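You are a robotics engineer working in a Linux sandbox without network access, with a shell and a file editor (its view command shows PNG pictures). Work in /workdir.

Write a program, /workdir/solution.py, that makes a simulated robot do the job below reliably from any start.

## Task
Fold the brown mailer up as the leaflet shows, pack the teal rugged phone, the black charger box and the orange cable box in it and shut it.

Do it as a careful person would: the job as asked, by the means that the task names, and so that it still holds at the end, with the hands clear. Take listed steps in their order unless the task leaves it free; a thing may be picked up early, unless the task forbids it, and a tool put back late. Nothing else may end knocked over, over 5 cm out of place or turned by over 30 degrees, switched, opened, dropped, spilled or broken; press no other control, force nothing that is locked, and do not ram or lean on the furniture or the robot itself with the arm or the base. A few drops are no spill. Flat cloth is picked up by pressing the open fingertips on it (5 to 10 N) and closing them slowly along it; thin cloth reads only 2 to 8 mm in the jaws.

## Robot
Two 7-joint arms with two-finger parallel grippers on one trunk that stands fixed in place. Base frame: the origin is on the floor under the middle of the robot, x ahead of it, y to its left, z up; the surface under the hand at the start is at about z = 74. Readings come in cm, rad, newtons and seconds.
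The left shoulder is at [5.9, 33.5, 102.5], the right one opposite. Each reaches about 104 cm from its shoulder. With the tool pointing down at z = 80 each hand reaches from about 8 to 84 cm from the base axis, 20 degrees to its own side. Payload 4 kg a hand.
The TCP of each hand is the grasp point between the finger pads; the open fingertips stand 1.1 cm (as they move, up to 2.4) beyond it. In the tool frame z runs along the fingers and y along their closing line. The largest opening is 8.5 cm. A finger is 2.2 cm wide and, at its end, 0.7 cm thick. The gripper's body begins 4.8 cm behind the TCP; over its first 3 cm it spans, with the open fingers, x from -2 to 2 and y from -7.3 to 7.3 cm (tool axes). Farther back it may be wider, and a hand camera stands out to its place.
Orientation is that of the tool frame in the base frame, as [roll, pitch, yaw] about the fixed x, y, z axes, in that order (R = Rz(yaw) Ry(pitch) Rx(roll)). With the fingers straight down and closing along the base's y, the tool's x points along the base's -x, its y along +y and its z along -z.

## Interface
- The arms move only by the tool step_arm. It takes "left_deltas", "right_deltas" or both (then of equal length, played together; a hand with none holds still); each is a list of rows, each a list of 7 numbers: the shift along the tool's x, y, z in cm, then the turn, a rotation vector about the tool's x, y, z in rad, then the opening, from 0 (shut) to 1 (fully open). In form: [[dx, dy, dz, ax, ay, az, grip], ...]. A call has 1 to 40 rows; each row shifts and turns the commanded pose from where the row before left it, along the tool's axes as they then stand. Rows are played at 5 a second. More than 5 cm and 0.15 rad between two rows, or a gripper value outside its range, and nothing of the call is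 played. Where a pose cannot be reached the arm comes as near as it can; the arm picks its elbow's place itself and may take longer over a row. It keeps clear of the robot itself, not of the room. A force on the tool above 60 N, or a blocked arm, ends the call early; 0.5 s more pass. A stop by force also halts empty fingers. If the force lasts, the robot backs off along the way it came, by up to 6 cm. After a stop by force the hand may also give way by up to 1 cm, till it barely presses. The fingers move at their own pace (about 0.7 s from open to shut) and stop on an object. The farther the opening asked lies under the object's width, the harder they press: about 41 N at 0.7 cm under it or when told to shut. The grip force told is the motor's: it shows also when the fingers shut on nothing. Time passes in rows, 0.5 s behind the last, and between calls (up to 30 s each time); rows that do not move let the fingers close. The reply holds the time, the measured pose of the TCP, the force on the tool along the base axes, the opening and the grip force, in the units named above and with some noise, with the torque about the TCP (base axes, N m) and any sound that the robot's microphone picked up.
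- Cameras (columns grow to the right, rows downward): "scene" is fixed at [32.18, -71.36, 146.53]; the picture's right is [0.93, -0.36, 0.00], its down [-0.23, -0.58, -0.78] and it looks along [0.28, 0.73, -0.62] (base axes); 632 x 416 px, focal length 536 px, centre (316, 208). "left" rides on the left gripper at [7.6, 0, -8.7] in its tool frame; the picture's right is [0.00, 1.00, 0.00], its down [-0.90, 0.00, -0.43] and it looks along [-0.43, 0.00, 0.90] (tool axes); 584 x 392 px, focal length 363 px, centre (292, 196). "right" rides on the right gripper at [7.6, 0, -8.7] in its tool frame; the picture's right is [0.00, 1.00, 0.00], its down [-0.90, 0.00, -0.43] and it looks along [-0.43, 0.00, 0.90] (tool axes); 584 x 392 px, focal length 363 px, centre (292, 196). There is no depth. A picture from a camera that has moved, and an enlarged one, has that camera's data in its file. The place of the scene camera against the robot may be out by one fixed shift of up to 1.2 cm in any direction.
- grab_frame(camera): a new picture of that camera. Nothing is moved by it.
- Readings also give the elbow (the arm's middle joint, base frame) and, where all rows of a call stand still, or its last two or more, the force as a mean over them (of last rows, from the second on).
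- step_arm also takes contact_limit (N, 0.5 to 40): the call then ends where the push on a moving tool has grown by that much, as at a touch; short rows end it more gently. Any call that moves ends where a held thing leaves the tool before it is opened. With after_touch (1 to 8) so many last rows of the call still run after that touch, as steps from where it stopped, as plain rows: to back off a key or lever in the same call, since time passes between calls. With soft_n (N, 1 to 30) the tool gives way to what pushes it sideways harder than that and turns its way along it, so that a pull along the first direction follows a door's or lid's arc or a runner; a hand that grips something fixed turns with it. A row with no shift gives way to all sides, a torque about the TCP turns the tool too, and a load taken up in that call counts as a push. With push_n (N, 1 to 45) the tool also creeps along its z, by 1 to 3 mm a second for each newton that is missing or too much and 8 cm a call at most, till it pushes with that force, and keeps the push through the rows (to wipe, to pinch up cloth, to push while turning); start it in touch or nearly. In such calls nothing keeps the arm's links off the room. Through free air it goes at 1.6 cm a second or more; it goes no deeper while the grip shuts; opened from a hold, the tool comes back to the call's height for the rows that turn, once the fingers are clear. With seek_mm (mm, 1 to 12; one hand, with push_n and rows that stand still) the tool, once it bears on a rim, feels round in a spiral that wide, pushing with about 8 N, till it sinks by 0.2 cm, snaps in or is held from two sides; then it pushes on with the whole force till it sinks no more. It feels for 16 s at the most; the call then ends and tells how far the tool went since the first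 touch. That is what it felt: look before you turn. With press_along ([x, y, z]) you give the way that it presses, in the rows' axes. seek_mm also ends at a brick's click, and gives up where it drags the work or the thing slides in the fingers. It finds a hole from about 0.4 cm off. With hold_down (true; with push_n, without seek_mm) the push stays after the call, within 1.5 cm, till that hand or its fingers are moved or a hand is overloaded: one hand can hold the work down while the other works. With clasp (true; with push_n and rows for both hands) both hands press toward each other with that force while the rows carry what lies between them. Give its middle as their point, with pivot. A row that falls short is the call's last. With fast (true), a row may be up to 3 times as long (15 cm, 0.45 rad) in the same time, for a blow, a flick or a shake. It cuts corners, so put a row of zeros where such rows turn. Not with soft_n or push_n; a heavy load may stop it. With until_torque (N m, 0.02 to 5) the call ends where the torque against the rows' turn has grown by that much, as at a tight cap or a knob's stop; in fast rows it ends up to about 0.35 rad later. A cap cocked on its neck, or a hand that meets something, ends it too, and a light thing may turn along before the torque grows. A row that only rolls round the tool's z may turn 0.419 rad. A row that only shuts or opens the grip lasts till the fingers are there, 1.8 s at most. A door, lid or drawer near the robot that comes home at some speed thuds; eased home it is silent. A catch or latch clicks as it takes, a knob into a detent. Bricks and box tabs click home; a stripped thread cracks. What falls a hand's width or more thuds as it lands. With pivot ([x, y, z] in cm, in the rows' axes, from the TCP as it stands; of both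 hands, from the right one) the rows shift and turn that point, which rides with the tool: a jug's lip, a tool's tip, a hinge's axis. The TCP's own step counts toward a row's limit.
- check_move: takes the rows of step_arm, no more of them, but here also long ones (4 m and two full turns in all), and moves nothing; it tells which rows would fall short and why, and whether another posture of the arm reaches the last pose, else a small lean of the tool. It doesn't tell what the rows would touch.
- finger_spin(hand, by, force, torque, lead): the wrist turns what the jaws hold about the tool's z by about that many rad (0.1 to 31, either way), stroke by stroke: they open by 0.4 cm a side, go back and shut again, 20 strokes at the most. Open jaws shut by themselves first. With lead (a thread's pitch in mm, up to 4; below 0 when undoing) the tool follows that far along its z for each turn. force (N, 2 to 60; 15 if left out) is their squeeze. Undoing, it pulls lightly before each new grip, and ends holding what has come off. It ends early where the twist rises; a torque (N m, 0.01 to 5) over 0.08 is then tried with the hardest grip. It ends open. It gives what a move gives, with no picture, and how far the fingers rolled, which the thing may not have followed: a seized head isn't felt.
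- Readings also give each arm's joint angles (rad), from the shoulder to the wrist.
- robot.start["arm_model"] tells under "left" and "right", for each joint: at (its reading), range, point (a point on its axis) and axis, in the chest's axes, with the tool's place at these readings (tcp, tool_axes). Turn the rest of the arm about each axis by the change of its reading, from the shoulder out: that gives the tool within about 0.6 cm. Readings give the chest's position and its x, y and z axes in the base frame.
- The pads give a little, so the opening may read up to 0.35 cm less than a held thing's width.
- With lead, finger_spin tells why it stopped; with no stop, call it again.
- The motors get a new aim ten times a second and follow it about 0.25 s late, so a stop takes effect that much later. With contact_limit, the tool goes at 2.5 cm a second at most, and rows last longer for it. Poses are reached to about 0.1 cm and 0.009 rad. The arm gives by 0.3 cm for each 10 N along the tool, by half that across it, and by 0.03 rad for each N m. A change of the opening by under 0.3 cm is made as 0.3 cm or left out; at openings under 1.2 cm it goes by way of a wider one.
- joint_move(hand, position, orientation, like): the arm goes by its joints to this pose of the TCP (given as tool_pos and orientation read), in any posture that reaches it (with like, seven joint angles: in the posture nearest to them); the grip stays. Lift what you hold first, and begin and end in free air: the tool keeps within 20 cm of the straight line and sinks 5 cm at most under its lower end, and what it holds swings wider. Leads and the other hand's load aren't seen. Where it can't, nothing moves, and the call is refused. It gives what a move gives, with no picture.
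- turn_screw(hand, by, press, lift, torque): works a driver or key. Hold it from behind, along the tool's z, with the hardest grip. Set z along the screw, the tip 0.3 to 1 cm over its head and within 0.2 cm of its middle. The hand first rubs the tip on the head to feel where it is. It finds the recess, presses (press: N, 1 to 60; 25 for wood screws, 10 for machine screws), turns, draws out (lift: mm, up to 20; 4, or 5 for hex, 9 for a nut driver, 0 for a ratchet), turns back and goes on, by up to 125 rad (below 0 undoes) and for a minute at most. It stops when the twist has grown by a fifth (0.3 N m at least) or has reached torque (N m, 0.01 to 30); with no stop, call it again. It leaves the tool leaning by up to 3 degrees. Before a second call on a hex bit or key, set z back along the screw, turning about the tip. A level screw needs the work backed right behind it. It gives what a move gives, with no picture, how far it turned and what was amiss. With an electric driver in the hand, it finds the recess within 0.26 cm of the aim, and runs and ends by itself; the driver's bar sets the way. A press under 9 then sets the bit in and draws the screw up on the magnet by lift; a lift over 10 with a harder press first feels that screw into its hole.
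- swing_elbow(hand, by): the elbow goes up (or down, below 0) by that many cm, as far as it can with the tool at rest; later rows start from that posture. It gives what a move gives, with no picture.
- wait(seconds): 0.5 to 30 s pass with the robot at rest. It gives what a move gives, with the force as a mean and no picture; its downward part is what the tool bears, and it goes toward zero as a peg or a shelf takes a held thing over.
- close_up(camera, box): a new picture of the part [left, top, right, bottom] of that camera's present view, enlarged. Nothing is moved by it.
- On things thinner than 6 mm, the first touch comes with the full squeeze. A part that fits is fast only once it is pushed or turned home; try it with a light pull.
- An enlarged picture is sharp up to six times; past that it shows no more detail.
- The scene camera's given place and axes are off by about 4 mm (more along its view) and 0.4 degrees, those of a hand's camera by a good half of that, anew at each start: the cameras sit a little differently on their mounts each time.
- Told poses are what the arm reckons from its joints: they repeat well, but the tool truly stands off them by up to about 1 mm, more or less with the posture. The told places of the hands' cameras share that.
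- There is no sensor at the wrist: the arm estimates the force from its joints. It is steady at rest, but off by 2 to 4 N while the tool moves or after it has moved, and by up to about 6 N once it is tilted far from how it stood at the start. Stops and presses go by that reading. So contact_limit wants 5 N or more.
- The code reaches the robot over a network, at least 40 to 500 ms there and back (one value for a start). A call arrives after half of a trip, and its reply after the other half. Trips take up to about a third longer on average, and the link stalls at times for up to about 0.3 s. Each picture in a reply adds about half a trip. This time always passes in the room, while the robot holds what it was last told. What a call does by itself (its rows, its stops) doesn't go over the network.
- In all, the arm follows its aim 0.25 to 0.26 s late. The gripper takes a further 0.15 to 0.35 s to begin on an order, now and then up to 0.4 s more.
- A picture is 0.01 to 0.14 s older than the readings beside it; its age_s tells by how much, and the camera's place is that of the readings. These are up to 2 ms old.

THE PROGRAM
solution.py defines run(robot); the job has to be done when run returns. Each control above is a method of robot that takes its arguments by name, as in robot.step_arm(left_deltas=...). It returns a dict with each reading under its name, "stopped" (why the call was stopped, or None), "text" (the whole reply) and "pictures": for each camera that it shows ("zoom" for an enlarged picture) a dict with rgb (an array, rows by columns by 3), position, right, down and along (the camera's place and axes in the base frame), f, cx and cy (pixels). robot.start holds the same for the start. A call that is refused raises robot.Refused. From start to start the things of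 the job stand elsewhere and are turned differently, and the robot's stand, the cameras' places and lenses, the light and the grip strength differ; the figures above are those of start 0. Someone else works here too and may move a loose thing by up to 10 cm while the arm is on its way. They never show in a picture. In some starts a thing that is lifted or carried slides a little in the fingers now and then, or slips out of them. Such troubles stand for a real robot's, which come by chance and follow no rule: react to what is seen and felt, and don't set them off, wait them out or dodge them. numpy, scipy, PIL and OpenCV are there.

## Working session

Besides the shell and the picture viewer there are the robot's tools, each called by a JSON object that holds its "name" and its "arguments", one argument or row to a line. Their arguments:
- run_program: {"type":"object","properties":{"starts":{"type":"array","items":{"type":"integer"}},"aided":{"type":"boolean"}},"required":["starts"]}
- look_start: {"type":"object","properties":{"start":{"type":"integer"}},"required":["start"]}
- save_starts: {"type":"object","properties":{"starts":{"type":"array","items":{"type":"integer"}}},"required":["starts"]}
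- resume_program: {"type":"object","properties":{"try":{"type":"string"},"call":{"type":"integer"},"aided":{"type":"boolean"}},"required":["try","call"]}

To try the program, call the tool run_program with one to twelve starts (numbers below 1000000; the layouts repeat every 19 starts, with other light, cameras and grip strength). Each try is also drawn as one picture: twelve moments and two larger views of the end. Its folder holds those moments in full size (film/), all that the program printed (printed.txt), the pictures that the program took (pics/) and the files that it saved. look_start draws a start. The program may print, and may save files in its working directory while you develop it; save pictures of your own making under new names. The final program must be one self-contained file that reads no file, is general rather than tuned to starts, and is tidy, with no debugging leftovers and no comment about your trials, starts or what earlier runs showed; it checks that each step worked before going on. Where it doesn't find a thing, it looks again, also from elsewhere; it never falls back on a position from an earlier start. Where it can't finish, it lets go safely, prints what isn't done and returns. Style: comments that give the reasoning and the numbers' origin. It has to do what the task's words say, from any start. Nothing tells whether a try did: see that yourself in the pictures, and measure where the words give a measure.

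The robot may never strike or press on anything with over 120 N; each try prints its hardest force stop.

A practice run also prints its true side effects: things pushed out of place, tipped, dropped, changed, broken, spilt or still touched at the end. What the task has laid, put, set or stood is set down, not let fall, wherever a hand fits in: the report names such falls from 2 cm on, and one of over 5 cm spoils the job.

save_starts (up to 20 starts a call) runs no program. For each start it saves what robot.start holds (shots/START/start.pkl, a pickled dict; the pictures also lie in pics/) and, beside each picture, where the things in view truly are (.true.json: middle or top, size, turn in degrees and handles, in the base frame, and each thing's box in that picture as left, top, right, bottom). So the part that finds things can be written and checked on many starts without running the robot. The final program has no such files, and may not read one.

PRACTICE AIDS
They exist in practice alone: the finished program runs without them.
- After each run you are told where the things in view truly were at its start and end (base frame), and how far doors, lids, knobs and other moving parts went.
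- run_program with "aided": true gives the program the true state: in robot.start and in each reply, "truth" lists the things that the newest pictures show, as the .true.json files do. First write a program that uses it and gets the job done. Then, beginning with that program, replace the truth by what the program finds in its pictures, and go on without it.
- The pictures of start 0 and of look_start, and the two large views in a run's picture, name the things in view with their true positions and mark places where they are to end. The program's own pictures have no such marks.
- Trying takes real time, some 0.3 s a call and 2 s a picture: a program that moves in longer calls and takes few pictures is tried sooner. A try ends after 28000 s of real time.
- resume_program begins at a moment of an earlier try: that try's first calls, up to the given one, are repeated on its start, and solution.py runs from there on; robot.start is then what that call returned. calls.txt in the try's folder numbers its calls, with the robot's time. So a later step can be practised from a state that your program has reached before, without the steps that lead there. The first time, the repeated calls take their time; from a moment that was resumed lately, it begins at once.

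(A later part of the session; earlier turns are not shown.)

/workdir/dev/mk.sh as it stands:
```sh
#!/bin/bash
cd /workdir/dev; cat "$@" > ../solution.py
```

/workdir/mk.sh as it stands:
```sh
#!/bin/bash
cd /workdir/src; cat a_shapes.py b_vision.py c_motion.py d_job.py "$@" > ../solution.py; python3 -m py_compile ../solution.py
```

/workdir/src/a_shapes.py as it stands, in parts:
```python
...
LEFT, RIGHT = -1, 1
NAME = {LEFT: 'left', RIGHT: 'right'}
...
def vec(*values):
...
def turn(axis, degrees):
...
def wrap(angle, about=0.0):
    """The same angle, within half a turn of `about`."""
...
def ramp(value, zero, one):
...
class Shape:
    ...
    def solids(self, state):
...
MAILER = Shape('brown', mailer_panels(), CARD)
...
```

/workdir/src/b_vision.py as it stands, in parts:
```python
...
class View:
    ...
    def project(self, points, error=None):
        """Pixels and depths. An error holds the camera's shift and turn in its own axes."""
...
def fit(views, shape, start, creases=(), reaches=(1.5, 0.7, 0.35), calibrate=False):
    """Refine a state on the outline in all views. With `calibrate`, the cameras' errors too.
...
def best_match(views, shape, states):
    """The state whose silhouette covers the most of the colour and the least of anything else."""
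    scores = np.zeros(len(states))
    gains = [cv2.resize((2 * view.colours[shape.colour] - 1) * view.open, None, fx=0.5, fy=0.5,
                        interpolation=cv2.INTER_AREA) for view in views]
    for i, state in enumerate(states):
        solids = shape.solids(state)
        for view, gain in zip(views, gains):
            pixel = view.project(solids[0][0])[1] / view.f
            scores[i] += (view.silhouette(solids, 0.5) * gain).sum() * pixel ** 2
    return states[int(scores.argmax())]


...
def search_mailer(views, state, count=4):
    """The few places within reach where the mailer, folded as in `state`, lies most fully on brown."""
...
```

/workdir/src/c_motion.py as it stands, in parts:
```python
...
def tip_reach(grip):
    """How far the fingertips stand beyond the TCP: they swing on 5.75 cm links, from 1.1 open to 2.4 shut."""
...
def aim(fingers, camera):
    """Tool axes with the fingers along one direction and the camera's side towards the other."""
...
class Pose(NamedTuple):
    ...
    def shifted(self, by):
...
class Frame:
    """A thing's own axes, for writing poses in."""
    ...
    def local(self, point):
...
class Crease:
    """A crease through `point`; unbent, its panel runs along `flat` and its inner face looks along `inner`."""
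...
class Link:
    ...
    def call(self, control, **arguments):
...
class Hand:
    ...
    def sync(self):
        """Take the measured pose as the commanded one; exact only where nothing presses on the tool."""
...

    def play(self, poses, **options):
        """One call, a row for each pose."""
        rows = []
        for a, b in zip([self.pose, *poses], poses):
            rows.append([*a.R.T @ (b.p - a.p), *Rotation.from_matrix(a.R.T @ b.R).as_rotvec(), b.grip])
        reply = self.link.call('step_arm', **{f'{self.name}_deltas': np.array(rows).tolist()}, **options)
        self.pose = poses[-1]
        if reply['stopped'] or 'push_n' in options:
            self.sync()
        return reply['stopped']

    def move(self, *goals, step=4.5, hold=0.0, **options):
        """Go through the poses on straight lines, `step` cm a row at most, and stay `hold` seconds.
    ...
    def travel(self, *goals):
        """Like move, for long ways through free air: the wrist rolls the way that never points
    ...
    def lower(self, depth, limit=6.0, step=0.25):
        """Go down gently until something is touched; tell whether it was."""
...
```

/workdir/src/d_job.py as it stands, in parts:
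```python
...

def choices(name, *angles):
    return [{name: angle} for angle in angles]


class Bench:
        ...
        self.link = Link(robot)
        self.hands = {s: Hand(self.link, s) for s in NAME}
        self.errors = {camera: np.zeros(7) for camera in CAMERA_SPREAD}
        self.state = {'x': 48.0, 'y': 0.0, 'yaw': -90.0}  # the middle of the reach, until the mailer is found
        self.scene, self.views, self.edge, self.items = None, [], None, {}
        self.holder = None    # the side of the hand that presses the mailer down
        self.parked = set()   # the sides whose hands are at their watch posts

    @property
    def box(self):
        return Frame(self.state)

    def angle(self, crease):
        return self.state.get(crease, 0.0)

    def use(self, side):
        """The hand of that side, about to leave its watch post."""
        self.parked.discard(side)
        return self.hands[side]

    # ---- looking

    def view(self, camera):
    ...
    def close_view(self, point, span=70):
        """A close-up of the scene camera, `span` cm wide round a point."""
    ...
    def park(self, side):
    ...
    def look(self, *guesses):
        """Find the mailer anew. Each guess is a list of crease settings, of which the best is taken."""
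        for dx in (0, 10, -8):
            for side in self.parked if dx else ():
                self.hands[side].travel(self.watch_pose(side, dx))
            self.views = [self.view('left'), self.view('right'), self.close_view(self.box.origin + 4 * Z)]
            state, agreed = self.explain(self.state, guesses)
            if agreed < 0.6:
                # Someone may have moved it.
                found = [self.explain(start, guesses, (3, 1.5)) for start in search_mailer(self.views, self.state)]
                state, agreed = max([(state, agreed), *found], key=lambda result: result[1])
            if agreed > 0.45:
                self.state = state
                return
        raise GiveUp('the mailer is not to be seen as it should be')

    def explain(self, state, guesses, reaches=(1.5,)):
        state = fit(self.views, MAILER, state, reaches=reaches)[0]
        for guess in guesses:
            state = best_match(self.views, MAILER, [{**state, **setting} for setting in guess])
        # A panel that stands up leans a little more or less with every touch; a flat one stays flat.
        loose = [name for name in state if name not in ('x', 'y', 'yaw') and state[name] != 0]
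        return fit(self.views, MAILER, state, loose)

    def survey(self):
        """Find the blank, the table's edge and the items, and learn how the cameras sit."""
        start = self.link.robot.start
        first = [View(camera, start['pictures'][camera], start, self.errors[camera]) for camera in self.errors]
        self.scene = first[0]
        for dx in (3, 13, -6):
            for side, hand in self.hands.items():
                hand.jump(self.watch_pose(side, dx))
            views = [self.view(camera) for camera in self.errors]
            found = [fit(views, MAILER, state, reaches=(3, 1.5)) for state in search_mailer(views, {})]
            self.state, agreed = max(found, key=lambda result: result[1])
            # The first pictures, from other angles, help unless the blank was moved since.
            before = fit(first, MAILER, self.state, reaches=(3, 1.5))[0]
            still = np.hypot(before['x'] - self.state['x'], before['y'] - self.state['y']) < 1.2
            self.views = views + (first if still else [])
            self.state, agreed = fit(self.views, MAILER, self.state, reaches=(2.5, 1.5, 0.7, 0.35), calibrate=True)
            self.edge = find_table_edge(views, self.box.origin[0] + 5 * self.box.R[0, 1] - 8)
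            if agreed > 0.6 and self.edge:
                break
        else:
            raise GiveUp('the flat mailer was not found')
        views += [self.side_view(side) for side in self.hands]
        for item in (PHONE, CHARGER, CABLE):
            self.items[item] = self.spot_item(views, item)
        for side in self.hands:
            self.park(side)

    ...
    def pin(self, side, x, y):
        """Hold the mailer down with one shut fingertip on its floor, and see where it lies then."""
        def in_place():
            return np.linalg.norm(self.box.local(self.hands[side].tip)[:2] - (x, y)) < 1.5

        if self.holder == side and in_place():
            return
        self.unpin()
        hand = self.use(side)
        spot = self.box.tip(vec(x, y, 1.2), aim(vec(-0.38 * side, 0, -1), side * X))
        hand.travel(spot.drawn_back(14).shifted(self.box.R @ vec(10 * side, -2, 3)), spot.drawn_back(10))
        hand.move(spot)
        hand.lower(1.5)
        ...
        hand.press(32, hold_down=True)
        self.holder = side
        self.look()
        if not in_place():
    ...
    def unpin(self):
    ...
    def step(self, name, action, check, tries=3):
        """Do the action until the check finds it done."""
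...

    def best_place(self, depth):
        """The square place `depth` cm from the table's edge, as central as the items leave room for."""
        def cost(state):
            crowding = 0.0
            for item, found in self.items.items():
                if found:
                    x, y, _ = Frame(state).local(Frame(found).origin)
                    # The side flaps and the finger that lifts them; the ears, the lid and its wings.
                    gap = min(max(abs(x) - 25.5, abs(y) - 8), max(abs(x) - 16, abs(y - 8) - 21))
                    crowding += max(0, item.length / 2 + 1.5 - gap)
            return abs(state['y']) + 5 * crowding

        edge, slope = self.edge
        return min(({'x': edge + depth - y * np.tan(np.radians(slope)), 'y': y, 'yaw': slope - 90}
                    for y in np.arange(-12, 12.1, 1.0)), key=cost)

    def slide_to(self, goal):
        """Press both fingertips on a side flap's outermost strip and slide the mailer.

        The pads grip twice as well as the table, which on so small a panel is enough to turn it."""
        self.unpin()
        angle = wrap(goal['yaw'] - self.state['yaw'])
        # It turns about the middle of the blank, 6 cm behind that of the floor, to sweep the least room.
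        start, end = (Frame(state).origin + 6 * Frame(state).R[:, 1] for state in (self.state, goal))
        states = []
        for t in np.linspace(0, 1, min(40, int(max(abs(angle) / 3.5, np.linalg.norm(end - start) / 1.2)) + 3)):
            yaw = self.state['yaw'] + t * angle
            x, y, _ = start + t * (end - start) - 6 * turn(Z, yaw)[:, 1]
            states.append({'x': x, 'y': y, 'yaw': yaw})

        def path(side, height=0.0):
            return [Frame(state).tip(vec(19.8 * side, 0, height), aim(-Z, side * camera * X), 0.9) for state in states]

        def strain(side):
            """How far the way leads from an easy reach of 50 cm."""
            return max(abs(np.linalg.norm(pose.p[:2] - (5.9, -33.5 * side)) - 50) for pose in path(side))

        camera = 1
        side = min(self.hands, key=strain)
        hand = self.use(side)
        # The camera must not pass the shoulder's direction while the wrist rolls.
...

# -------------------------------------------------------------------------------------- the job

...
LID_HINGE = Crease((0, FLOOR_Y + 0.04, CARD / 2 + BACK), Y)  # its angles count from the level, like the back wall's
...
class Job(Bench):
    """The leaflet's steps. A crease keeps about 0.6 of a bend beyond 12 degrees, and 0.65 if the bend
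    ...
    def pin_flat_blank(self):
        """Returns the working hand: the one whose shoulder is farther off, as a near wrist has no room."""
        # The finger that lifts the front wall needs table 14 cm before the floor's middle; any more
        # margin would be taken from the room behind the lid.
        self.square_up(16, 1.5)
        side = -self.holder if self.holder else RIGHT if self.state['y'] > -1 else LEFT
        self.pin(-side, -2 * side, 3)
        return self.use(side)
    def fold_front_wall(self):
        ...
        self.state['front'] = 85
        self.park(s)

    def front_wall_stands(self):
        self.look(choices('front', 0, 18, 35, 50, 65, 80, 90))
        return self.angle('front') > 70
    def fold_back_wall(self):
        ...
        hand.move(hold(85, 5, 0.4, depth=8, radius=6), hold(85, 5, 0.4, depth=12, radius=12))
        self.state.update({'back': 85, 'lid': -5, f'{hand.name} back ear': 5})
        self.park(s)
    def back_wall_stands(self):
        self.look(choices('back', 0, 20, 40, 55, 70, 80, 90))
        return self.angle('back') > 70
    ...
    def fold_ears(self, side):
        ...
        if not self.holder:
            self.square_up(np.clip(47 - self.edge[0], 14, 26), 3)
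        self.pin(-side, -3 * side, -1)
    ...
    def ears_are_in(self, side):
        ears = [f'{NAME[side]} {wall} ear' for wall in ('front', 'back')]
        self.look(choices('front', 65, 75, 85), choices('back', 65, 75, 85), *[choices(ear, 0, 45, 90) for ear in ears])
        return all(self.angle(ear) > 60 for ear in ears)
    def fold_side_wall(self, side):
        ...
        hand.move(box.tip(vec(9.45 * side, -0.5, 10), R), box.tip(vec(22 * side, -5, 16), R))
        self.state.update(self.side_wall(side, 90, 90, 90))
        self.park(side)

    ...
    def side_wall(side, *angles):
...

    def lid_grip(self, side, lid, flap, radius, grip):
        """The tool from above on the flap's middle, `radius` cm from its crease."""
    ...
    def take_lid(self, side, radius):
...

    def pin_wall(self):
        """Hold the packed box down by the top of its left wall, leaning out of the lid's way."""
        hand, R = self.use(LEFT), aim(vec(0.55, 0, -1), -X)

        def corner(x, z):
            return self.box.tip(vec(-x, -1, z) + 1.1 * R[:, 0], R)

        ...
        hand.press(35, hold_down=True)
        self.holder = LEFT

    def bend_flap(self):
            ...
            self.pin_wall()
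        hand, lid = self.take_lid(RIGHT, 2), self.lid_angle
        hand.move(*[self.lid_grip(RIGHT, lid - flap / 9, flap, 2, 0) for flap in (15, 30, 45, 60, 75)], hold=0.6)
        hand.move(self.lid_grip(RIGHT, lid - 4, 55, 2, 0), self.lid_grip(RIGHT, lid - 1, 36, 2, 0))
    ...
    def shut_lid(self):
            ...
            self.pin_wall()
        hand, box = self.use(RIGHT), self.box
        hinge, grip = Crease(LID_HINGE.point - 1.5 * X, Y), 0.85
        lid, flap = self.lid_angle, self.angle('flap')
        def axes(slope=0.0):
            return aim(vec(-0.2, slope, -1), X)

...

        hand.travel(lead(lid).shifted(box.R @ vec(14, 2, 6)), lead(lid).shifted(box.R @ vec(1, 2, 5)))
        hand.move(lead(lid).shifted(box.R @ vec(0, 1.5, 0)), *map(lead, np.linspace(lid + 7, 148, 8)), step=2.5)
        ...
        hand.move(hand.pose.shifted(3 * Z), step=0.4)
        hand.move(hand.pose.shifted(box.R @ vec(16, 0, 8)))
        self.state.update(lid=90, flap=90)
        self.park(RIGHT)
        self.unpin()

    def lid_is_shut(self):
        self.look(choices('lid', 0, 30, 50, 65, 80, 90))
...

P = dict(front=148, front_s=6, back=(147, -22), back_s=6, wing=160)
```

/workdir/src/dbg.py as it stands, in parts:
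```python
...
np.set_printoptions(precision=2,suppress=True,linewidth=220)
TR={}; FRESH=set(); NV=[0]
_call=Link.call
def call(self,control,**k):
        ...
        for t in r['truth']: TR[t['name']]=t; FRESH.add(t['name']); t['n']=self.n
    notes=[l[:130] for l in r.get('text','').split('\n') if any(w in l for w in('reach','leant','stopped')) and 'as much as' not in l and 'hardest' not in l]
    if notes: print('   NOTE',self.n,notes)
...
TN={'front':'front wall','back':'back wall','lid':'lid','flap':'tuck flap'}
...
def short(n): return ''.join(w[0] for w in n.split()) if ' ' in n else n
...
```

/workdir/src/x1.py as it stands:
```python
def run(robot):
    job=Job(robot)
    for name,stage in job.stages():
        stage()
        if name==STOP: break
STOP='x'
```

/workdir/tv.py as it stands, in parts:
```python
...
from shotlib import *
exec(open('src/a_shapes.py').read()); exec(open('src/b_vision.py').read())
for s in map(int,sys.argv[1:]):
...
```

View /tmp/m.png

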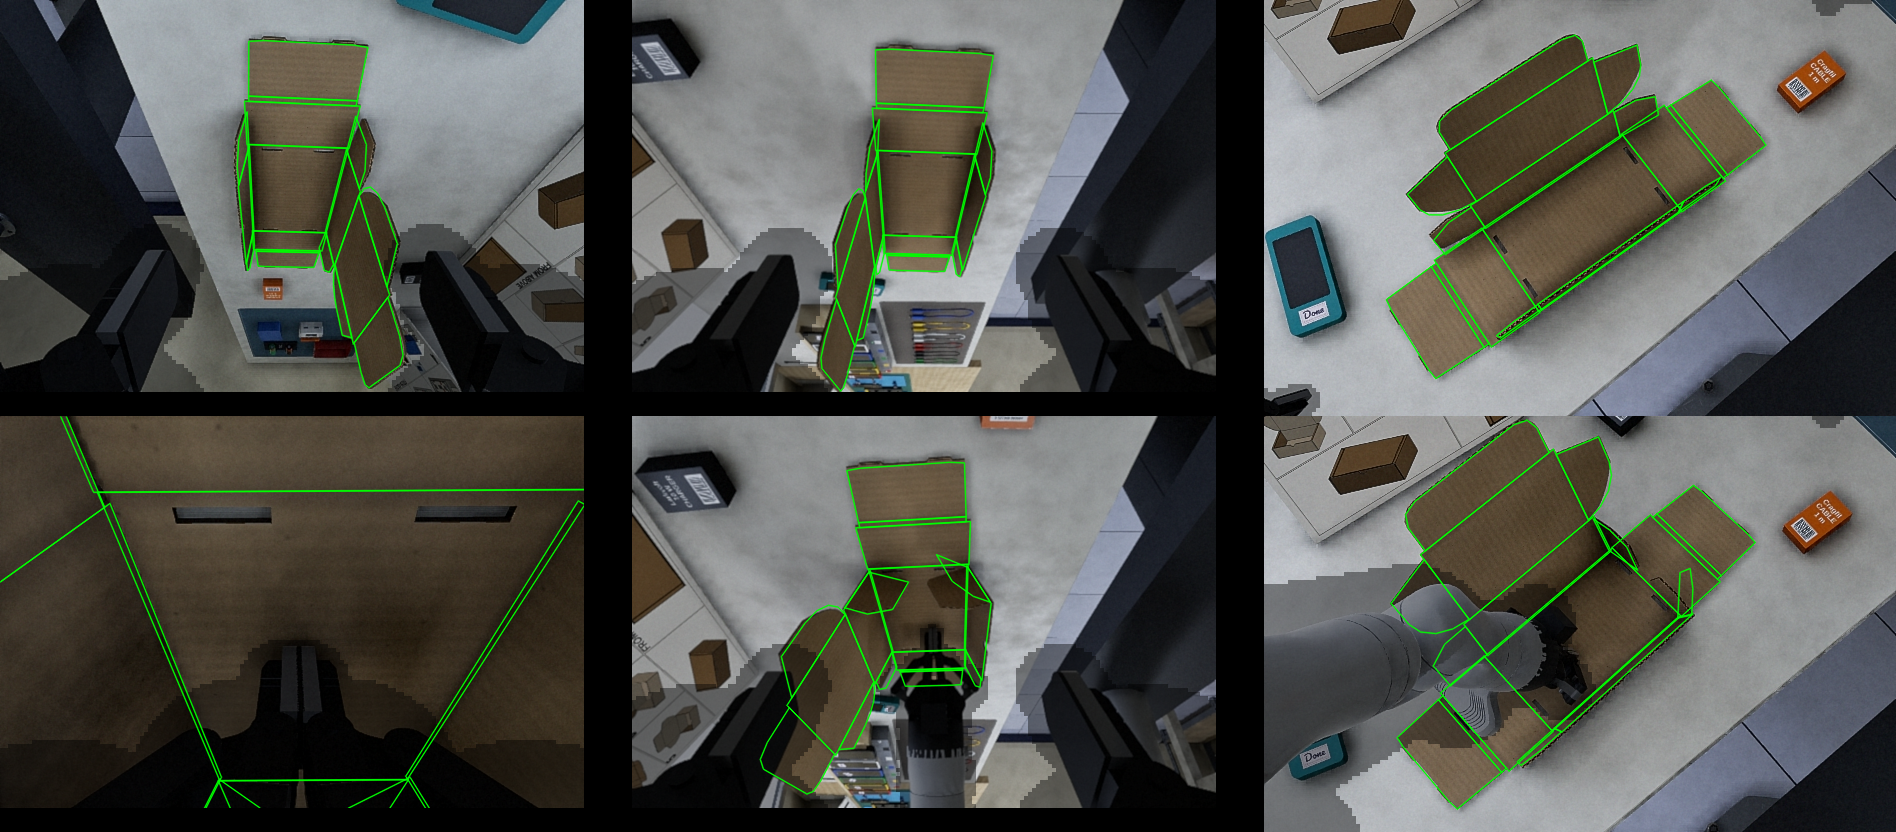

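```bash
cd /workdir
python3 - <<'E'
p='src/c_motion.py'; s=open(p).read()
def rep(a,b):
    global s
    assert s.count(a)==1,(a,s.count(a)); s=s.replace(a,b)
rep('''    def play(self, poses, **options):
        """One call, a row for each pose."""
        rows = []
        for a, b in zip([self.pose, *poses], poses):
            rows.append([*a.R.T @ (b.p - a.p), *Rotation.from_matrix(a.R.T @ b.R).as_rotvec(), b.grip])
        reply = self.link.call('step_arm', **{f'{self.name}_deltas': np.array(rows).tolist()}, **options)
''','''    def rows(self, poses):
        """This hand's argument to step_arm, with a row for each pose."""
        rows = [[*a.R.T @ (b.p - a.p), *Rotation.from_matrix(a.R.T @ b.R).as_rotvec(), b.grip]
                for a, b in zip([self.pose, *poses], poses)]
        return {f'{self.name}_deltas': np.array(rows).tolist()}

    def play(self, poses, **options):
        reply = self.link.call('step_arm', **self.rows(poses), **options)
''')
open(p,'w').write(s)

p='src/b_vision.py'; s=open(p).read()
rep('''    """The state whose silhouette covers the most of the colour and the least of anything else."""
    scores = np.zeros(len(states))
''','''    """The state whose silhouette covers the most of the colour and the least of anything else.

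    The first one wins where the pictures tell them apart by less than 2 cm2."""
    scores = 2.0 * (np.arange(len(states)) == 0)
''')
rep("pixel = view.project(solids[0][0])[1] / view.f","pixel = 2 * view.project(solids[0][0])[1] / view.f")
open(p,'w').write(s)

p='src/d_job.py'; s=open(p).read()
rep("""            self.views = [self.view('left'), self.view('right'), self.close_view(self.box.origin + 4 * Z)]
            state, agreed = self.explain(self.state, guesses)
            if agreed < 0.6:
                # Someone may have moved it.
                found = [self.explain(start, guesses, (3, 1.5)) for start in search_mailer(self.views, self.state)]
""","""            self.views = [self.view(NAME[side]) for side in self.parked] + [self.close_view(self.box.origin + 4 * Z)]
            state, agreed = self.explain(self.state, guesses)
            if agreed < 0.75:
                # Someone may have moved it.
                found = [self.explain(start, guesses) for start in search_mailer(self.views, self.state)]
""")
a=s.index("    def explain"); b=s.index("    def survey")
s=s[:a]+'''    def explain(self, state, guesses):
        state = fit(self.views, MAILER, state, reaches=(3, 1.5))[0]
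        for guess in guesses:
            state = best_match(self.views, MAILER, [{**state, **setting} for setting in guess])
        # A panel that stands up leans a little more or less with every touch; a flat one stays flat.
        loose = [name for name in ('front', 'back', 'flap', 'left wing', 'right wing') if state.get(name)]
        if state.get('left outer') == state.get('right outer') == 90:
            loose = ['lid'] + [name for name in loose if name not in ('front', 'back')]
        return fit(self.views, MAILER, state, loose)

'''+s[b:]
a=s.index("    def best_place"); b=s.index("# -------------------------------------------------------------------------------------- the job")
s=s[:a]+'''    def best_place(self, depth):
        """The square place `depth` cm from the table's edge, as central as the items leave room for."""
        edge, slope = self.edge
        swings = abs(wrap(slope - 90 - self.state['yaw'])) > 40

        def cost(state):
            crowding = 0.0
            for item, found in self.items.items():
                if found:
                    x, y, _ = (np.array([Frame(state).local(corner) for corner in item.solids(found)[0]])).T
                    # The side flaps and the finger that lifts them; the ears, the lid and its wings.
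                    gap = np.minimum(np.maximum(abs(x) - 25.5, abs(y) - 8), np.maximum(abs(x) - 16, abs(y - 8) - 21))
                    if swings:
                        gap = np.hypot(x, y - MIDDLE) - 25
                    crowding += max(0, 1.5 - gap.min())
            return abs(state['y']) + 5 * crowding

        return min(({'x': edge + depth - y * np.tan(np.radians(slope)), 'y': y, 'yaw': slope - 90}
                    for y in np.arange(-10, 10.1, 1.0)), key=cost)

    def slide_to(self, goal):
        """Slide the mailer under a fingertip of each hand: the pads grip twice as well as the table."""
        self.unpin()
        # The hands keep to their own sides through a turn of 75 degrees; more takes another stroke.
        angle = np.clip(wrap(goal['yaw'] - self.state['yaw']), -75, 75)
        start, end = (Frame(state).origin + MIDDLE * Frame(state).R[:, 1] for state in (self.state, goal))
        states = []
        for t in np.linspace(0, 1, int(min(36, abs(angle) / 3 + np.linalg.norm(end - start))) + 4):
            # A wide turn is made mostly at the goal, where there is room for it.
            yaw = self.state['yaw'] + angle * t ** (2 if abs(angle) > 40 else 1)
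            x, y, _ = start + (end - start) * ramp(t, 0, 0.5 if abs(angle) > 40 else 1) - MIDDLE * turn(Z, yaw)[:, 1]
            states.append({'x': x, 'y': y, 'yaw': yaw})
        rows = {}
        for side in self.hands:
            hand = self.use(side)
            spot = turn(Z, -90 - self.state['yaw'] - angle / 2) @ vec(8 * side, -1, 0)
            # Leaning two ways, the shut fingers touch with one corner only, and so can swivel.
            R = aim(vec(0.1, 0.35 * side, -1), -side * Y)
            path = [Pose(Frame(state).origin + Frame(state).R @ spot - R[:, 2] * tip_reach(0), R, 0.0) for state in states]
            hand.travel(path[0].shifted(vec(-2, -12 * side, 16)), path[0].shifted(9 * Z))
            hand.move(path[0].shifted(1.4 * Z))
            hand.lower(1.5)
            # The arm gives 0.3 cm for 10 N, so this depth presses with some 12 N.
            height = (hand.pose.p - path[0].p)[2] - 0.4
            rows[side] = [pose.shifted(height * Z) for pose in path]
        self.link.call('step_arm', **self.hands[LEFT].rows(rows[LEFT]), **self.hands[RIGHT].rows(rows[RIGHT]))
        self.state.update(states[-1])
        for side, hand in self.hands.items():
            hand.sync()
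            hand.move(hand.pose.shifted(9 * Z), hand.pose.shifted(vec(-2, -12 * side, 16)))
        for side in self.hands:
            self.park(side)

    def square_up(self, depth, leeway):
        def there():
            return (abs(self.state['x'] - goal['x']) < leeway and abs(self.state['y'] - goal['y']) < 3
                    and abs(wrap(self.state['yaw'] - goal['yaw'])) < 6)

        def check():
            self.look()
            return there()

        goal = self.best_place(depth)
        if not there():
            self.step('laying the blank square', lambda: self.slide_to(goal), check, 5)


'''+s[b:]
rep("def choices(name","MIDDLE = 5.0  # the flat blank fits a circle of 25 cm radius about this Y\n\n\ndef choices(name")
rep("choices('front', 0, 18, 35, 50, 65, 80, 90)","choices('front', 85, 70, 55, 35, 18, 0)")
rep("choices('back', 0, 20, 40, 55, 70, 80, 90)","choices('back', 85, 70, 55, 35, 18, 0)")
rep("choices('front', 65, 75, 85), choices('back', 65, 75, 85), *[choices(ear, 0, 45, 90) for ear in ears]","choices('front', 85, 75, 65), choices('back', 85, 75, 65), *[choices(ear, 90, 0) for ear in ears]")
rep("'lid': -5, ","")
rep("P = dict(front=148, front_s=6, back=(147, -22), back_s=6,","P = dict(front=156, front_s=7, back=(152, -28), back_s=7,")
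rep("        self.state.update(self.side_wall(side, 90, 90, 90))\n","        self.state.update(self.side_wall(side, 90, 90, 90), front=89, back=89)\n")
open(p,'w').write(s)

p='src/dbg.py'; s=open(p).read()
rep("TR={};","import builtins,sys,traceback\nLOG=open('log.txt','w',buffering=1)\ndef print(*a): builtins.print(*a,file=LOG)\nTR={};")
rep("    notes=[l[:130]","""    if control in('step_arm','joint_move'):
        f=sys._getframe(1); w=[]
        while f:
            if f.f_code.co_name not in('play','move','travel','call','<lambda>','step','run') and 'solution' in f.f_code.co_filename: w.append(f.f_code.co_name)
            f=f.f_back
        B=JOB[0].box; o=''
        for h in JOB[0].hands.values():
            if h.name+'_deltas' in k or k.get('hand')==h.name or JOB[0].holder==h.side: o+=f" {h.name[0].upper()}{B.local(h.tip).round(1)} F{(B.R.T@vec(*r[h.name+'_ft_force'])).round(0)} w{h.width:.2f}"
        print(f"   . {self.n} t{r['t']:.0f} {'<'.join(w[:2])}{o}",(r['stopped'] or '')[:12])
    notes=[l[:130]""")
rep("FRESH=set();","FRESH=set(); JOB=[];")
s+='''
_mv=Hand.move
def mv(self,*a,**k):
    r=_mv(self,*a,**k)
    if k.get('hold',0)>=2 and 'truth' in self.link.robot.start:
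        JOB[0].close_view(JOB[0].box.origin+4*Z,40); print('   HOLD',*[f"{short(k)}={TR['brown mailer '+v]['now']:.0f}" for k,v in TN.items() if 'brown mailer '+v in FRESH and abs(TR['brown mailer '+v]['now'])>2])
    return r
Hand.move=mv
_run=run
def run(robot):
    try: _run(robot)
    except Exception: print(traceback.format_exc()[-700:]); builtins.print('FAILED',repr(sys.exc_info()[1]))
_ji=Job.__init__
def ji(self,robot): JOB.append(self); _ji(self,robot)
Job.__init__=ji
'''
open(p,'w').write(s)
E
(python3 dry.py 60 0 133 30.5 > /tmp/d1 2>&1 & python3 dry.py 33 -10 -89 20.5 > /tmp/d2 2>&1 ; wait); tail /tmp/d1 /tmp/d2;  ./mk.sh x1.py dbg.py
```

```text
==> /tmp/d1 <==
  call 121 ['pin:149', 'fold_side_wall:405']: ['card 1.1']
  call 222 ['bend_flap:581']: ['SHORT 0.026', 'right j4 0.00']
  call 223 ['bend_flap:582']: ['right j4 0.05']
time 658 calls 244

==> /tmp/d2 <==
  call 12 ['slide_to:233', 'square_up:258']: ['right j4 0.07']
  call 13 ['slide_to:234', 'square_up:258']: ['SHORT 0.013', 'right j4 0.00']
  call 14 ['slide_to:235', 'square_up:258']: ['SHORT 0.025', 'right j4 0.00']
  call 15 ['slide_to:239', 'square_up:258']: ['SHORT 0.029', 'right j4 0.00']
  call 121 ['pin:149', 'fold_side_wall:405']: ['card 1.1']
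  call 222 ['bend_flap:581']: ['right j4 0.04']
  call 223 ['bend_flap:582']: ['right j4 0.10']
time 653 calls 244
```

```bash
cd /workdir; python3 - <<'E'
p='src/d_job.py'; s=open(p).read()
def rep(a,b,n=1):
    global s
    assert s.count(a)==n,(a,s.count(a)); s=s.replace(a,b)
rep("""            # Leaning two ways, the shut fingers touch with one corner only, and so can swivel.
            R = aim(vec(0.1, 0.35 * side, -1), -side * Y)
""","""            # Leaning and turned a little, the shut fingers touch with one corner only, and so can swivel.
            R = aim(vec(0, 0.18 * side, -1), vec(0.5, -side, 0))
""")
rep("""        side = -self.holder if self.holder else RIGHT if self.state['y'] > -1 else LEFT
""","""        side = self.worker
""")
rep('''        """Returns the working hand: the one whose shoulder is farther off, as a near wrist has no room."""
''','''        """Returns the working hand."""
''')
rep("""    def angle(self, crease):""",'''    @property
    def worker(self):
        """The free hand's side; of two, that whose shoulder is farther off, as a near wrist has no room."""
        return -self.holder if self.holder else RIGHT if self.state['y'] > -1 else LEFT

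    def angle(self, crease):''')
rep("np.clip(47 - self.edge[0], 14, 26), 3)","np.clip(48.5 - self.edge[0], 14, 26), 3)")
a=s.index("    def pin_wall"); b=s.index("    def lid_is_shut")
t=s[a:b]
t=t.replace('''        """Hold the packed box down by the top of its left wall, leaning out of the lid's way."""
        hand, R = self.use(LEFT), aim(vec(0.55, 0, -1), -X)
''','''        """Hold the packed box down by the top of a side wall, leaning out of the lid's way."""
        s = -self.worker
        hand, R = self.use(s), aim(vec(-0.55 * s, 0, -1), s * X)
''').replace("vec(-x, -1, z)","vec(x * s, -1, z)").replace("self.holder = LEFT","self.holder = s")
t=t.replace("""        hand, lid = self.take_lid(RIGHT, 2), self.lid_angle
""","""        s, lid = self.worker, self.lid_angle
        hand = self.take_lid(s, 2)
""").replace("lid_grip(RIGHT","lid_grip(s").replace("lid - flap / 9","lid - flap / 6")
t=t.replace("""        hand, box = self.use(RIGHT), self.box
        hinge, grip = Crease(LID_HINGE.point - 1.5 * X, Y), 0.85""","""        s, box = self.worker, self.box
        hand, hinge, grip = self.use(s), Crease(LID_HINGE.point - 1.5 * s * X, Y), 0.85""")
t=t.replace("aim(vec(-0.2, slope, -1), X)","aim(vec(-0.2 * s, slope, -1), s * X)").replace("vec(14, 2, 6)","vec(14 * s, 2, 6)").replace("vec(1, 2, 5)","vec(s, 2, 5)").replace("vec(16, 0, 8)","vec(16 * s, 0, 8)").replace("self.park(RIGHT)","self.park(s)")
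s=s[:a]+t+s[b:]
open(p,'w').write(s)
E
(python3 dry.py 60 0 133 30.5 > /tmp/d1 2>&1 & python3 dry.py 33 -10 -89 20.5 > /tmp/d2 2>&1 ; wait); tail /tmp/d1 /tmp/d2;  ./mk.sh x1.py dbg.py
```

```text
==> /tmp/d1 <==
  call 121 ['pin:154', 'fold_side_wall:410']: ['card 1.1']
time 661 calls 244

==> /tmp/d2 <==
  call 54 ['slide_to:238', 'square_up:263']: ['card 2.0']
  call 57 ['slide_to:238', 'square_up:263']: ['card 2.0']
  call 121 ['pin:154', 'fold_side_wall:410']: ['card 1.1']
  call 222 ['bend_flap:588']: ['right j4 0.09']
time 655 calls 244
```

{"name": "run_program", "arguments": {
  "starts": [12,6,16],
  "aided": true
}}

```text
start 12: the program ran to its end; ended at 235 s after 93 calls; force stops 0; side effects: none; picture: runs/037_start12/film.png
truly, at the start (base frame, cm): brown mailer middle [60.1, -0.2, 74.1], turned 133.0 degrees; teal rugged phone middle [57.9, 33.8, 74.8], turned -49.0 degrees; brown mailer inside top [59.8, -0.5, 74.3], turned 133.0 degrees; black charger box middle [40.7, -30.0, 75.3], turned 83.0 degrees; orange cable box middle [65.6, -31.0, 74.9], turned -25.0 degrees; brown mailer right inner wall middle [46.4, 14.3, 74.1], turned to 0.0 degrees (shut 90.0, open 0.0); brown mailer right wall top middle [48.8, 11.8, 74.1], turned to 0.0 degrees (shut 90.0, open 0.0); brown mailer right outer wall middle [51.2, 9.2, 74.1], turned to -0.0 degrees (shut 90.0, open 0.0); brown mailer right back ear middle [45.3, 2.5, 74.1], turned to 0.0 degrees (shut 90.0, open 0.0); brown mailer right front ear middle [58.3, 14.7, 74.1], turned to -0.0 degrees (shut 90.0, open 0.0); brown mailer tuck flap middle [40.8, -18.4, 74.1], turned to -0.0 degrees (shut 90.0, open 0.0); brown mailer lid middle [47.0, -12.5, 74.1], turned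 to -0.0 degrees (shut 90.0, open 0.0); brown mailer right lid wing middle [39.4, -4.5, 74.1], turned to 0.0 degrees (shut 90.0, open 0.0); brown mailer left lid wing middle [54.5, -20.6, 74.1], turned to 0.0 degrees (shut 90.0, open 0.0); brown mailer back wall middle [53.5, -6.4, 74.1], turned to -0.0 degrees (shut 90.0, open 0.0); brown mailer front wall middle [66.6, 5.9, 74.1], turned to 0.0 degrees (shut 90.0, open 0.0)
truly, at the end (base frame, cm): brown mailer middle [51.4, 2.0, 74.2], turned -158.0 degrees; teal rugged phone middle [57.9, 33.8, 74.8], turned -49.0 degrees; brown mailer inside top [51.6, 1.6, 74.3], turned -158.0 degrees; black charger box middle [40.7, -30.0, 75.3], turned 83.0 degrees; orange cable box middle [65.6, -31.0, 74.9], turned -25.0 degrees; brown mailer right lid wing middle [48.1, -18.8, 74.2], turned to 0.1 degrees (shut 90.0, open 0.0); blue narrow plug middle [48.2, 45.3, 74.4], turned -90.0 degrees; brown mailer tuck flap middle [61.5, -22.5, 74.2], turned to -0.0 degrees (shut 90.0, open 0.0); blue usb cable middle [40.1, 47.5, 74.2]; blue wide plug middle [48.2, 49.7, 74.4], turned -90.0 degrees; brown mailer right back ear middle [43.6, -10.8, 74.2], turned to 0.1 degrees (shut 90.0, open 0.0); brown mailer lid middle [58.2, -14.6, 74.2], turned to 0.0 degrees (shut 90.0, open 0.0); brown mailer left front ear middle [59.2, 14.9, 74.2], turned to 0.7 degrees (shut 90.0, open 0.0); brown mailer front wall middle [48.0, 10.4, 74.2], turned to -0.0 degrees (shut 90.0, open 0.0); black cased phone middle [67.6, 47.5, 79.7], turned -90.0 degrees; yellow narrow plug middle [48.2, 55.1, 74.4], turned -90.0 degrees
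truly, parts that move: brown mailer right inner wall turns from 90 (shut) to 0 (open) degrees: 0 at the start, 0 to 0 on the way, -0 at the end; brown mailer right wall top turns from 90 (shut) to 0 (open) degrees: 0 at the start, 0 to 0.3 on the way, 0.3 at the end; brown mailer right outer wall turns from 90 (shut) to 0 (open) degrees: -0 at the start, -0 to -0 on the way, 0 at the end; brown mailer right back ear turns from 90 (shut) to 0 (open) degrees: 0 at the start, 0 to 0.1 on the way, 0.1 at the end; brown mailer right front ear turns from 90 (shut) to 0 (open) degrees: -0 at the start, -0 to 0.1 on the way, 0.1 at the end; brown mailer tuck flap turns from 90 (shut) to 0 (open) degrees: -0 at the start, -0 to -0 on the way, -0 at the end; brown mailer lid turns from 90 (shut) to 0 (open) degrees: -0 at the start, -0 to -0 on the way, 0 at the end; brown mailer right lid wing turns from 90 (shut) to 0 (open) degrees: 0 at the start, 0 to 0.1 on the way, 0.1 at the end
FAILED GiveUp('laying the blank square did not work')

start 6: the program ran to its end; ended at 676 s after 305 calls; force stops 0; side effects: none; picture: runs/037_start6/film.png
truly, at the start (base frame, cm): brown mailer middle [33.1, -10.2, 74.1], turned -89.0 degrees; teal rugged phone middle [54.7, 18.4, 74.8], turned -168.0 degrees; brown mailer inside top [33.5, -10.2, 74.3], turned -89.0 degrees; black charger box middle [46.8, -47.7, 75.3], turned 167.0 degrees; orange cable box middle [59.0, -35.0, 74.9], turned 147.0 degrees; brown mailer left back ear middle [41.8, 2.1, 74.1], turned to 0.0 degrees (shut 90.0, open 0.0); brown mailer left outer wall middle [32.9, 2.8, 74.1], turned to -0.0 degrees (shut 90.0, open 0.0); brown mailer left wall top middle [32.8, 6.3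, 74.1], turned to 0.0 degrees (shut 90.0, open 0.0); brown mailer left inner wall middle [32.7, 9.7, 74.1], turned to 0.0 degrees (shut 90.0, open 0.0); brown mailer back wall middle [42.2, -10.0, 74.1], turned to -0.0 degrees (shut 90.0, open 0.0); brown mailer left lid wing middle [50.9, 1.2, 74.1], turned to 0.0 degrees (shut 90.0, open 0.0); brown mailer left front ear middle [24.0, 1.8, 74.1], turned to -0.0 degrees (shut 90.0, open 0.0); brown mailer lid middle [51.0, -9.8, 74.1], turned to -0.0 degrees (shut 90.0, open 0.0); brown mailer front wall middle [24.1, -10.3, 74.1], turned to 0.0 degrees (shut 90.0, open 0.0); powerbank middle [42.0, -67.0, 75.5], turned -90.0 degrees; powerbank leaflet middle [72.4, -70.0, 87.3], turned -90.0 degrees
truly, at the end (base frame, cm): brown mailer middle [49.0, -4.9, 74.1], turned -89.0 degrees; teal rugged phone middle [48.2, -4.8, 75.1], turned 0.0 degrees; brown mailer inside top [49.4, -4.9, 74.3], turned -89.0 degrees; black charger box middle [49.6, -1.6, 77.2], turned 91.0 degrees; orange cable box middle [49.4, -8.0, 76.8], turned -88.0 degrees; brown mailer left lid wing middle [52.2, 3.8, 86.2], turned to 89.8 degrees (shut 90.0, open 0.0); brown mailer right lid wing middle [52.3, -13.6, 86.2], turned to 88.2 degrees (shut 90.0, open 0.0); brown mailer left wall top middle [48.9, 4.6, 80.5], turned to 80.9 degrees (shut 90.0, open 0.0); brown mailer right wall top middle [49.1, -14.4, 80.5], turned to 80.8 degrees (shut 90.0, open 0.0); black cased phone middle [57.6, 42.5, 79.7], turned -90.0 degrees; brown mailer left outer wall middle [48.9, 4.9, 77.3], turned to 89.6 degrees (shut 90.0, open 0.0); brown mailer right outer wall middle [49.1, -14.8, 77.3], turned to 89.6 degrees (shut 90.0, open 0.0); brown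 mailer left inner wall middle [48.9, 4.2, 77.5], turned to 98.3 degrees (shut 90.0, open 0.0); brown mailer left front ear middle [45.6, 4.6, 77.2], turned to 89.5 degrees (shut 90.0, open 0.0); brown mailer tuck flap middle [54.3, -4.8, 94.7], turned to -0.3 degrees (shut 90.0, open 0.0); brown mailer right inner wall middle [49.1, -14.0, 77.5], turned to 98.4 degrees (shut 90.0, open 0.0)
truly, parts that move: brown mailer left back ear turns from 90 (shut) to 0 (open) degrees: 0 at the start, -30.3 to 157.3 on the way, 89.5 at the end; brown mailer left outer wall turns from 90 (shut) to 0 (open) degrees: -0 at the start, -0.1 to 90 on the way, 89.6 at the end; brown mailer left wall top turns from 90 (shut) to 0 (open) degrees: 0 at the start, 0 to 98.6 on the way, 80.9 at the end; brown mailer left inner wall turns from 90 (shut) to 0 (open) degrees: 0 at the start, 0 to 109.4 on the way, 98.3 at the end; brown mailer back wall turns from 90 (shut) to 0 (open) degrees: -0 at the start, -0.1 to 148.4 on the way, 91.2 at the end; brown mailer left lid wing turns from 90 (shut) to 0 (open) degrees: 0 at the start, 0 to 151.1 on the way, 89.8 at the end; brown mailer left front ear turns from 90 (shut) to 0 (open) degrees: -0 at the start, -30.1 to 161.5 on the way, 89.5 at the end; brown mailer lid turns from 90 (shut) to 0 (open) degrees: -0 at the start, -1.4 to 4.7 on the way, 0.9 at the end
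FAILED GiveUp('folding a wing did not work')

start 16: the program ran to its end; ended at 746 s after 307 calls; force stops 0; side effects: post phone was dropped, not set down; teal rugged phone was let fall 7 cm into its place; picture: runs/037_start16/film.png
truly, at the start (base frame, cm): brown mailer middle [41.4, 8.6, 74.1], turned -98.0 degrees; teal rugged phone middle [56.2, 34.4, 74.8], turned -107.0 degrees; brown mailer inside top [41.8, 8.5, 74.3], turned -98.0 degrees; black charger box middle [65.7, -16.9, 75.3], turned -84.0 degrees; orange cable box middle [37.8, -25.9, 74.9], turned 179.0 degrees; brown mailer left back ear middle [51.9, 19.4, 74.1], turned to 0.0 degrees (shut 90.0, open 0.0); brown mailer left wall top middle [43.6, 24.9, 74.1], turned to 0.0 degrees (shut 90.0, open 0.0); brown mailer left outer wall middle [43.1, 21.4, 74.1], turned to -0.0 degrees (shut 90.0, open 0.0); brown mailer left inner wall middle [44.1, 28.3, 74.1], turned to 0.0 degrees (shut 90.0, open 0.0); brown mailer left lid wing middle [60.7, 17.1, 74.1], turned to 0.0 degrees (shut 90.0, open 0.0); brown mailer back wall middle [50.4, 7.4, 74.1], turned to -0.0 degrees (shut 90.0, open 0.0); brown mailer left front ear middle [34.2, 21.8, 74.1], turned to -0.0 degrees (shut 90.0, open 0.0); brown mailer right back ear middle [48.7, -4.6, 74.1], turned to -0.0 degrees (shut 90.0, open 0.0); brown mailer right inner wall middle [38.8, -11.2, 74.1], turned to 0.0 degrees (shut 90.0, open 0.0); brown mailer right lid wing middle [57.8, -4.8, 74.1], turned to 0.0 degrees (shut 90.0, open 0.0); brown mailer right wall top middle [39.2, -7.8, 74.1], turned to 0.0 degrees (shut 90.0, open 0.0)
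truly, at the end (base frame, cm): teal rugged phone middle [45.8, 31.5, 74.8], turned -56.0 degrees; black charger box middle [65.7, -16.9, 75.3], turned -84.0 degrees; brown mailer left wall top middle [49.5, 14.3, 80.5], turned to 80.9 degrees (shut 90.0, open 0.0); brown mailer right wall top middle [49.6, -4.7, 80.5], turned to 80.7 degrees (shut 90.0, open 0.0); black cased phone middle [62.6, 52.5, 79.7], turned -90.0 degrees; brown mailer left outer wall middle [49.5, 14.6, 77.3], turned to 89.6 degrees (shut 90.0, open 0.0); brown mailer right outer wall middle [49.6, -5.1, 77.3], turned to 89.6 degrees (shut 90.0, open 0.0); blue narrow plug middle [43.2, 50.3, 74.4], turned -90.0 degrees; brown mailer left lid wing middle [49.6, 13.5, 77.9], turned to 89.1 degrees (shut 90.0, open 0.0); brown mailer right lid wing middle [49.7, -4.0, 77.9], turned to 89.1 degrees (shut 90.0, open 0.0); brown mailer left inner wall middle [49.5, 13.9, 77.5], turned to 98.3 degrees (shut 90.0, open 0.0); brown mailer right inner wall middle [49.6, -4.4, 77.5], turned to 98.5 degrees (shut 90.0, open 0.0); blue wide plug middle [43.2, 54.7, 74.4], turned -90.0 degrees; blue usb cable middle [35.1, 52.5, 74.2]; brown mailer lid middle [49.6, 4.8, 80.2], turned to 91.5 degrees (shut 90.0, open 0.0); white cased phone middle [62.6, 61.5, 79.7], turned -90.0 degrees
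truly, parts that move: brown mailer left back ear turns from 90 (shut) to 0 (open) degrees: 0 at the start, -28.4 to 157.1 on the way, 89.5 at the end; brown mailer left wall top turns from 90 (shut) to 0 (open) degrees: 0 at the start, 0 to 98.1 on the way, 80.9 at the end; brown mailer left outer wall turns from 90 (shut) to 0 (open) degrees: -0 at the start, -0.1 to 90.4 on the way, 89.6 at the end; brown mailer left inner wall turns from 90 (shut) to 0 (open) degrees: 0 at the start, 0 to 109.6 on the way, 98.3 at the end; brown mailer left lid wing turns from 90 (shut) to 0 (open) degrees: 0 at the start, -0.4 to 152.3 on the way, 89.1 at the end; brown mailer back wall turns from 90 (shut) to 0 (open) degrees: -0 at the start, -0 to 148.3 on the way, 90.8 at the end; brown mailer left front ear turns from 90 (shut) to 0 (open) degrees: -0 at the start, -27.9 to 162.7 on the way, 89.6 at the end; brown mailer right back ear turns from 90 (shut) to 0 (open) degrees: -0 at the start, -29.6 to 155.9 on the way, 89.5 at the end
```

```bash
cd /workdir; grep -v '^   \. ' runs/037_start16/log.txt | cut -c1-170; echo; grep -v '^   \. ' runs/037_start6/log.txt | cut -c1-170 | tail -42
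```

```text
   teal r [55.9 34.3 73.8] [-0.3 -0.1  0.8]
   black  [ 65.5 -17.   96.9] [-0.2 -0.1  0.9]
   orange [ 37.7 -25.9  -1.2] [-0.1  0.  -0.2]
#13 t46 survey (41.3 8.5 -98) err -0.1 -0.1 0 [25.5  0. ]
#29 t76 look (41.4 6.0 -92) err -0.2 -0.0 -0 q0.93
#35 t87 look (41.4 5.9 -92) err -0.2 -0.1 -0 q0.92
   HOLD front=147 lfe=-28 rfe=-28
#48 t129 look (41.8 5.8 -91) err -0.2 -0.1 -0 front=87/87 lfe=0/-12 rfe=0/-12 q0.82
   HOLD front=85 back=148 lbe=-28 ro=3 rfe=-12 rbe=-30
#70 t190 look (41.6 5.7 -89) err -0.2 -0.1 -0 back=84/84 lbe=0/-13 rbe=5/5 q0.80
#86 t226 look (47.7 5.2 -89) err -0.2 -0.1 -0 front=85/84 back=77/77 q0.79
#92 t236 look (47.8 5.2 -89) err -0.1 -0.1 -0 q0.77
   HOLD front=84 back=69 lfe=-12 lbe=-13 rfe=-12 rbe=156
   HOLD front=67 back=69 lfe=-12 lbe=-13 rfe=162 rbe=88
#105 t266 look (47.8 5.2 -89) err -0.2 -0.1 -0 front=71/70 back=69/69 rfe=90/92 rbe=90/88 q0.85
#114 t283 look (47.8 5.2 -89) err -0.2 -0.1 -0 q0.79
   HOLD front=70 back=72 lfe=-12 lbe=157 rfe=92 rbe=88
   HOLD front=67 back=72 lfe=163 lbe=90 rfe=92 rbe=88
#128 t319 look (48.1 5.1 -89) err -0.2 -0.1 0 front=87/86 back=89/88 lfe=90/92 lbe=90/90 q0.96
   heard 145 click, click
#150 t381 look (48.2 5.3 -89) err -0.2 -0.1 0 lo=90/90 lt=90/81 li=90/99 lfe=90/90 q0.96
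#159 t397 look (48.2 5.4 -89) err -0.2 -0.0 -0 q0.91
   heard 176 click, click
#181 t457 look (48.4 5.3 -89) err -0.2 0.1 -0 front=89/89 ro=90/90 rt=90/80 ri=90/99 rfe=90/90 q0.91
   teal r [55.9 34.2 73.5] [-0.3 -0.2  0.5]
   NOTE 194 ['stopped in row 14 (left hand): the held thing left the tool; the commanded pose is now the measured one']
packing the teal rugged phone: the teal rugged phone slipped out
#202 t498 look (48.4 5.2 -89) err -0.1 -0.0 -0 q0.92
   black  [ 46.1  32.6 125.3] [-19.6  49.5  29.3]
packing the black charger box: the black charger box is not in the fingers
#220 t533 look (48.4 5.2 -89) err -0.1 -0.0 -0 q0.92
   orange [ 37.6 -25.8  -1.1] [-0.2  0.1 -0.1]
#240 t584 look (48.4 5.2 -89) err -0.1 -0.0 -0 q0.92
   HOLD back=90 lt=81 ro=90 rt=80 ri=99 rfe=90 rbe=90 rw=153
#256 t623 look (49.0 4.9 -88) err -0.1 -0.0 1 back=89/91 lid=4/2 rw=88/89 q0.87
   HOLD front=89 back=91 lid=2 lo=90 lt=81 li=98 lfe=90 lw=152 rt=80 rw=89
#272 t661 look (49.2 5.0 -89) err -0.2 -0.1 0 lw=85/89 q0.86
#287 t694 look (49.4 4.8 -90) err -0.1 -0.0 -1 flap=33/35 q0.85
#307 t744 look (49.4 4.7 -89) err -0.1 -0.1 1 lid=90 flap=90 q0.84

   HOLD front=85 back=71 lfe=-13 lbe=4 rfe=-13 rbe=153
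   HOLD front=69 back=71 lfe=-13 lbe=4 rfe=168 rbe=85
#105 t237 look (45.2 -4.9 -91) err -0.0 0.0 0 front=70/70 back=71/71 rfe=90/94 rbe=90/85 q0.87
#114 t253 look (45.0 -4.9 -90) err -0.2 -0.0 1 q0.82
   HOLD front=70 back=70 lfe=-13 lbe=157 rfe=94 rbe=85
   HOLD front=67 back=70 lfe=162 lbe=88 rfe=94 rbe=85
#128 t285 look (45.4 -5.1 -90) err -0.1 -0.0 0 front=88/88 back=89/88 lfe=90/91 lbe=90/88 q0.95
   NOTE 140 ['stopped in row 3 (left hand): the held thing left the tool; the commanded pose is now the measured one']
   heard 146 click, click
#151 t342 look (45.5 -4.9 -89) err -0.1 0.0 1 lo=90/90 lt=90/81 li=90/98 q0.94
#160 t357 look (45.4 -4.8 -90) err -0.1 0.1 0 q0.93
   NOTE 171 ['stopped in row 3 (right hand): the held thing left the tool; the commanded pose is now the measured one']
   heard 178 click, click
#183 t418 look (45.7 -5.2 -90) err -0.1 0.0 -0 ro=90/90 rt=90/81 ri=90/98 rfe=90/90 rbe=90/90 q0.88
   teal r None None
   teal r None None
   teal r [54.5 18.3 12.8] [-0.2 -0.1  0.8]
#216 t480 look (46.8 -5.2 -90) err -0.1 0.0 -0 front=89/90 q0.90
   black  [ 46.7 -47.7 168.3] [-0.1 -0.   1.3]
#237 t529 look (46.8 -5.2 -90) err -0.1 -0.0 -0 q0.91
   orange [ 58.8 -34.9 147.3] [-0.2  0.1  0.3]
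#257 t576 look (46.8 -5.2 -90) err -0.1 0.0 -0 q0.90
   HOLD back=90 flap=-2 lt=81 ro=90 rt=81 ri=98 rfe=90 rbe=90 rw=153
#273 t609 look (47.5 -5.3 -90) err -0.1 -0.0 0 back=89/91 lid=4/0 rw=89/88 q0.84
   HOLD front=90 back=91 lid=3 lo=90 lt=81 li=98 lfe=90 lbe=90 lw=151 rw=88
#289 t642 look (48.2 -5.1 -89) err -0.1 -0.0 -0 lw=77/87 rw=86/88 q0.84
   HOLD front=90 back=91 lid=4 lo=90 lt=81 li=98 lfe=90 lbe=90 lw=151 rw=88
#305 t674 look (48.9 -4.9 -89) err -0.1 -0.0 -0 lw=77/90 q0.85
Traceback (most recent call last):
  File "solution.py", line 1358, in run
    try: _run(robot)
         ~~~~^^^^^^^
  File "solution.py", line 1278, in run
    stage()
    ~~~~~^^
  File "solution.py", line 1269, in <lambda>
    yield 'wing', lambda: self.step('folding a wing', lambda: self.fold_wing(s), lambda: self.wing_is_in(s), 2)
                          ~~~~~~~~~^^^^^^^^^^^^^^^^^^^^^^^^^^^^^^^^^^^^^^^^^^^^^^^^^^^^^^^^^^^^^^^^^^^^^^^^^^^^
  File "solution.py", line 797, in step
    raise GiveUp(f'{name} did not work')
<run_path>.GiveUp: folding a wing did not work
```

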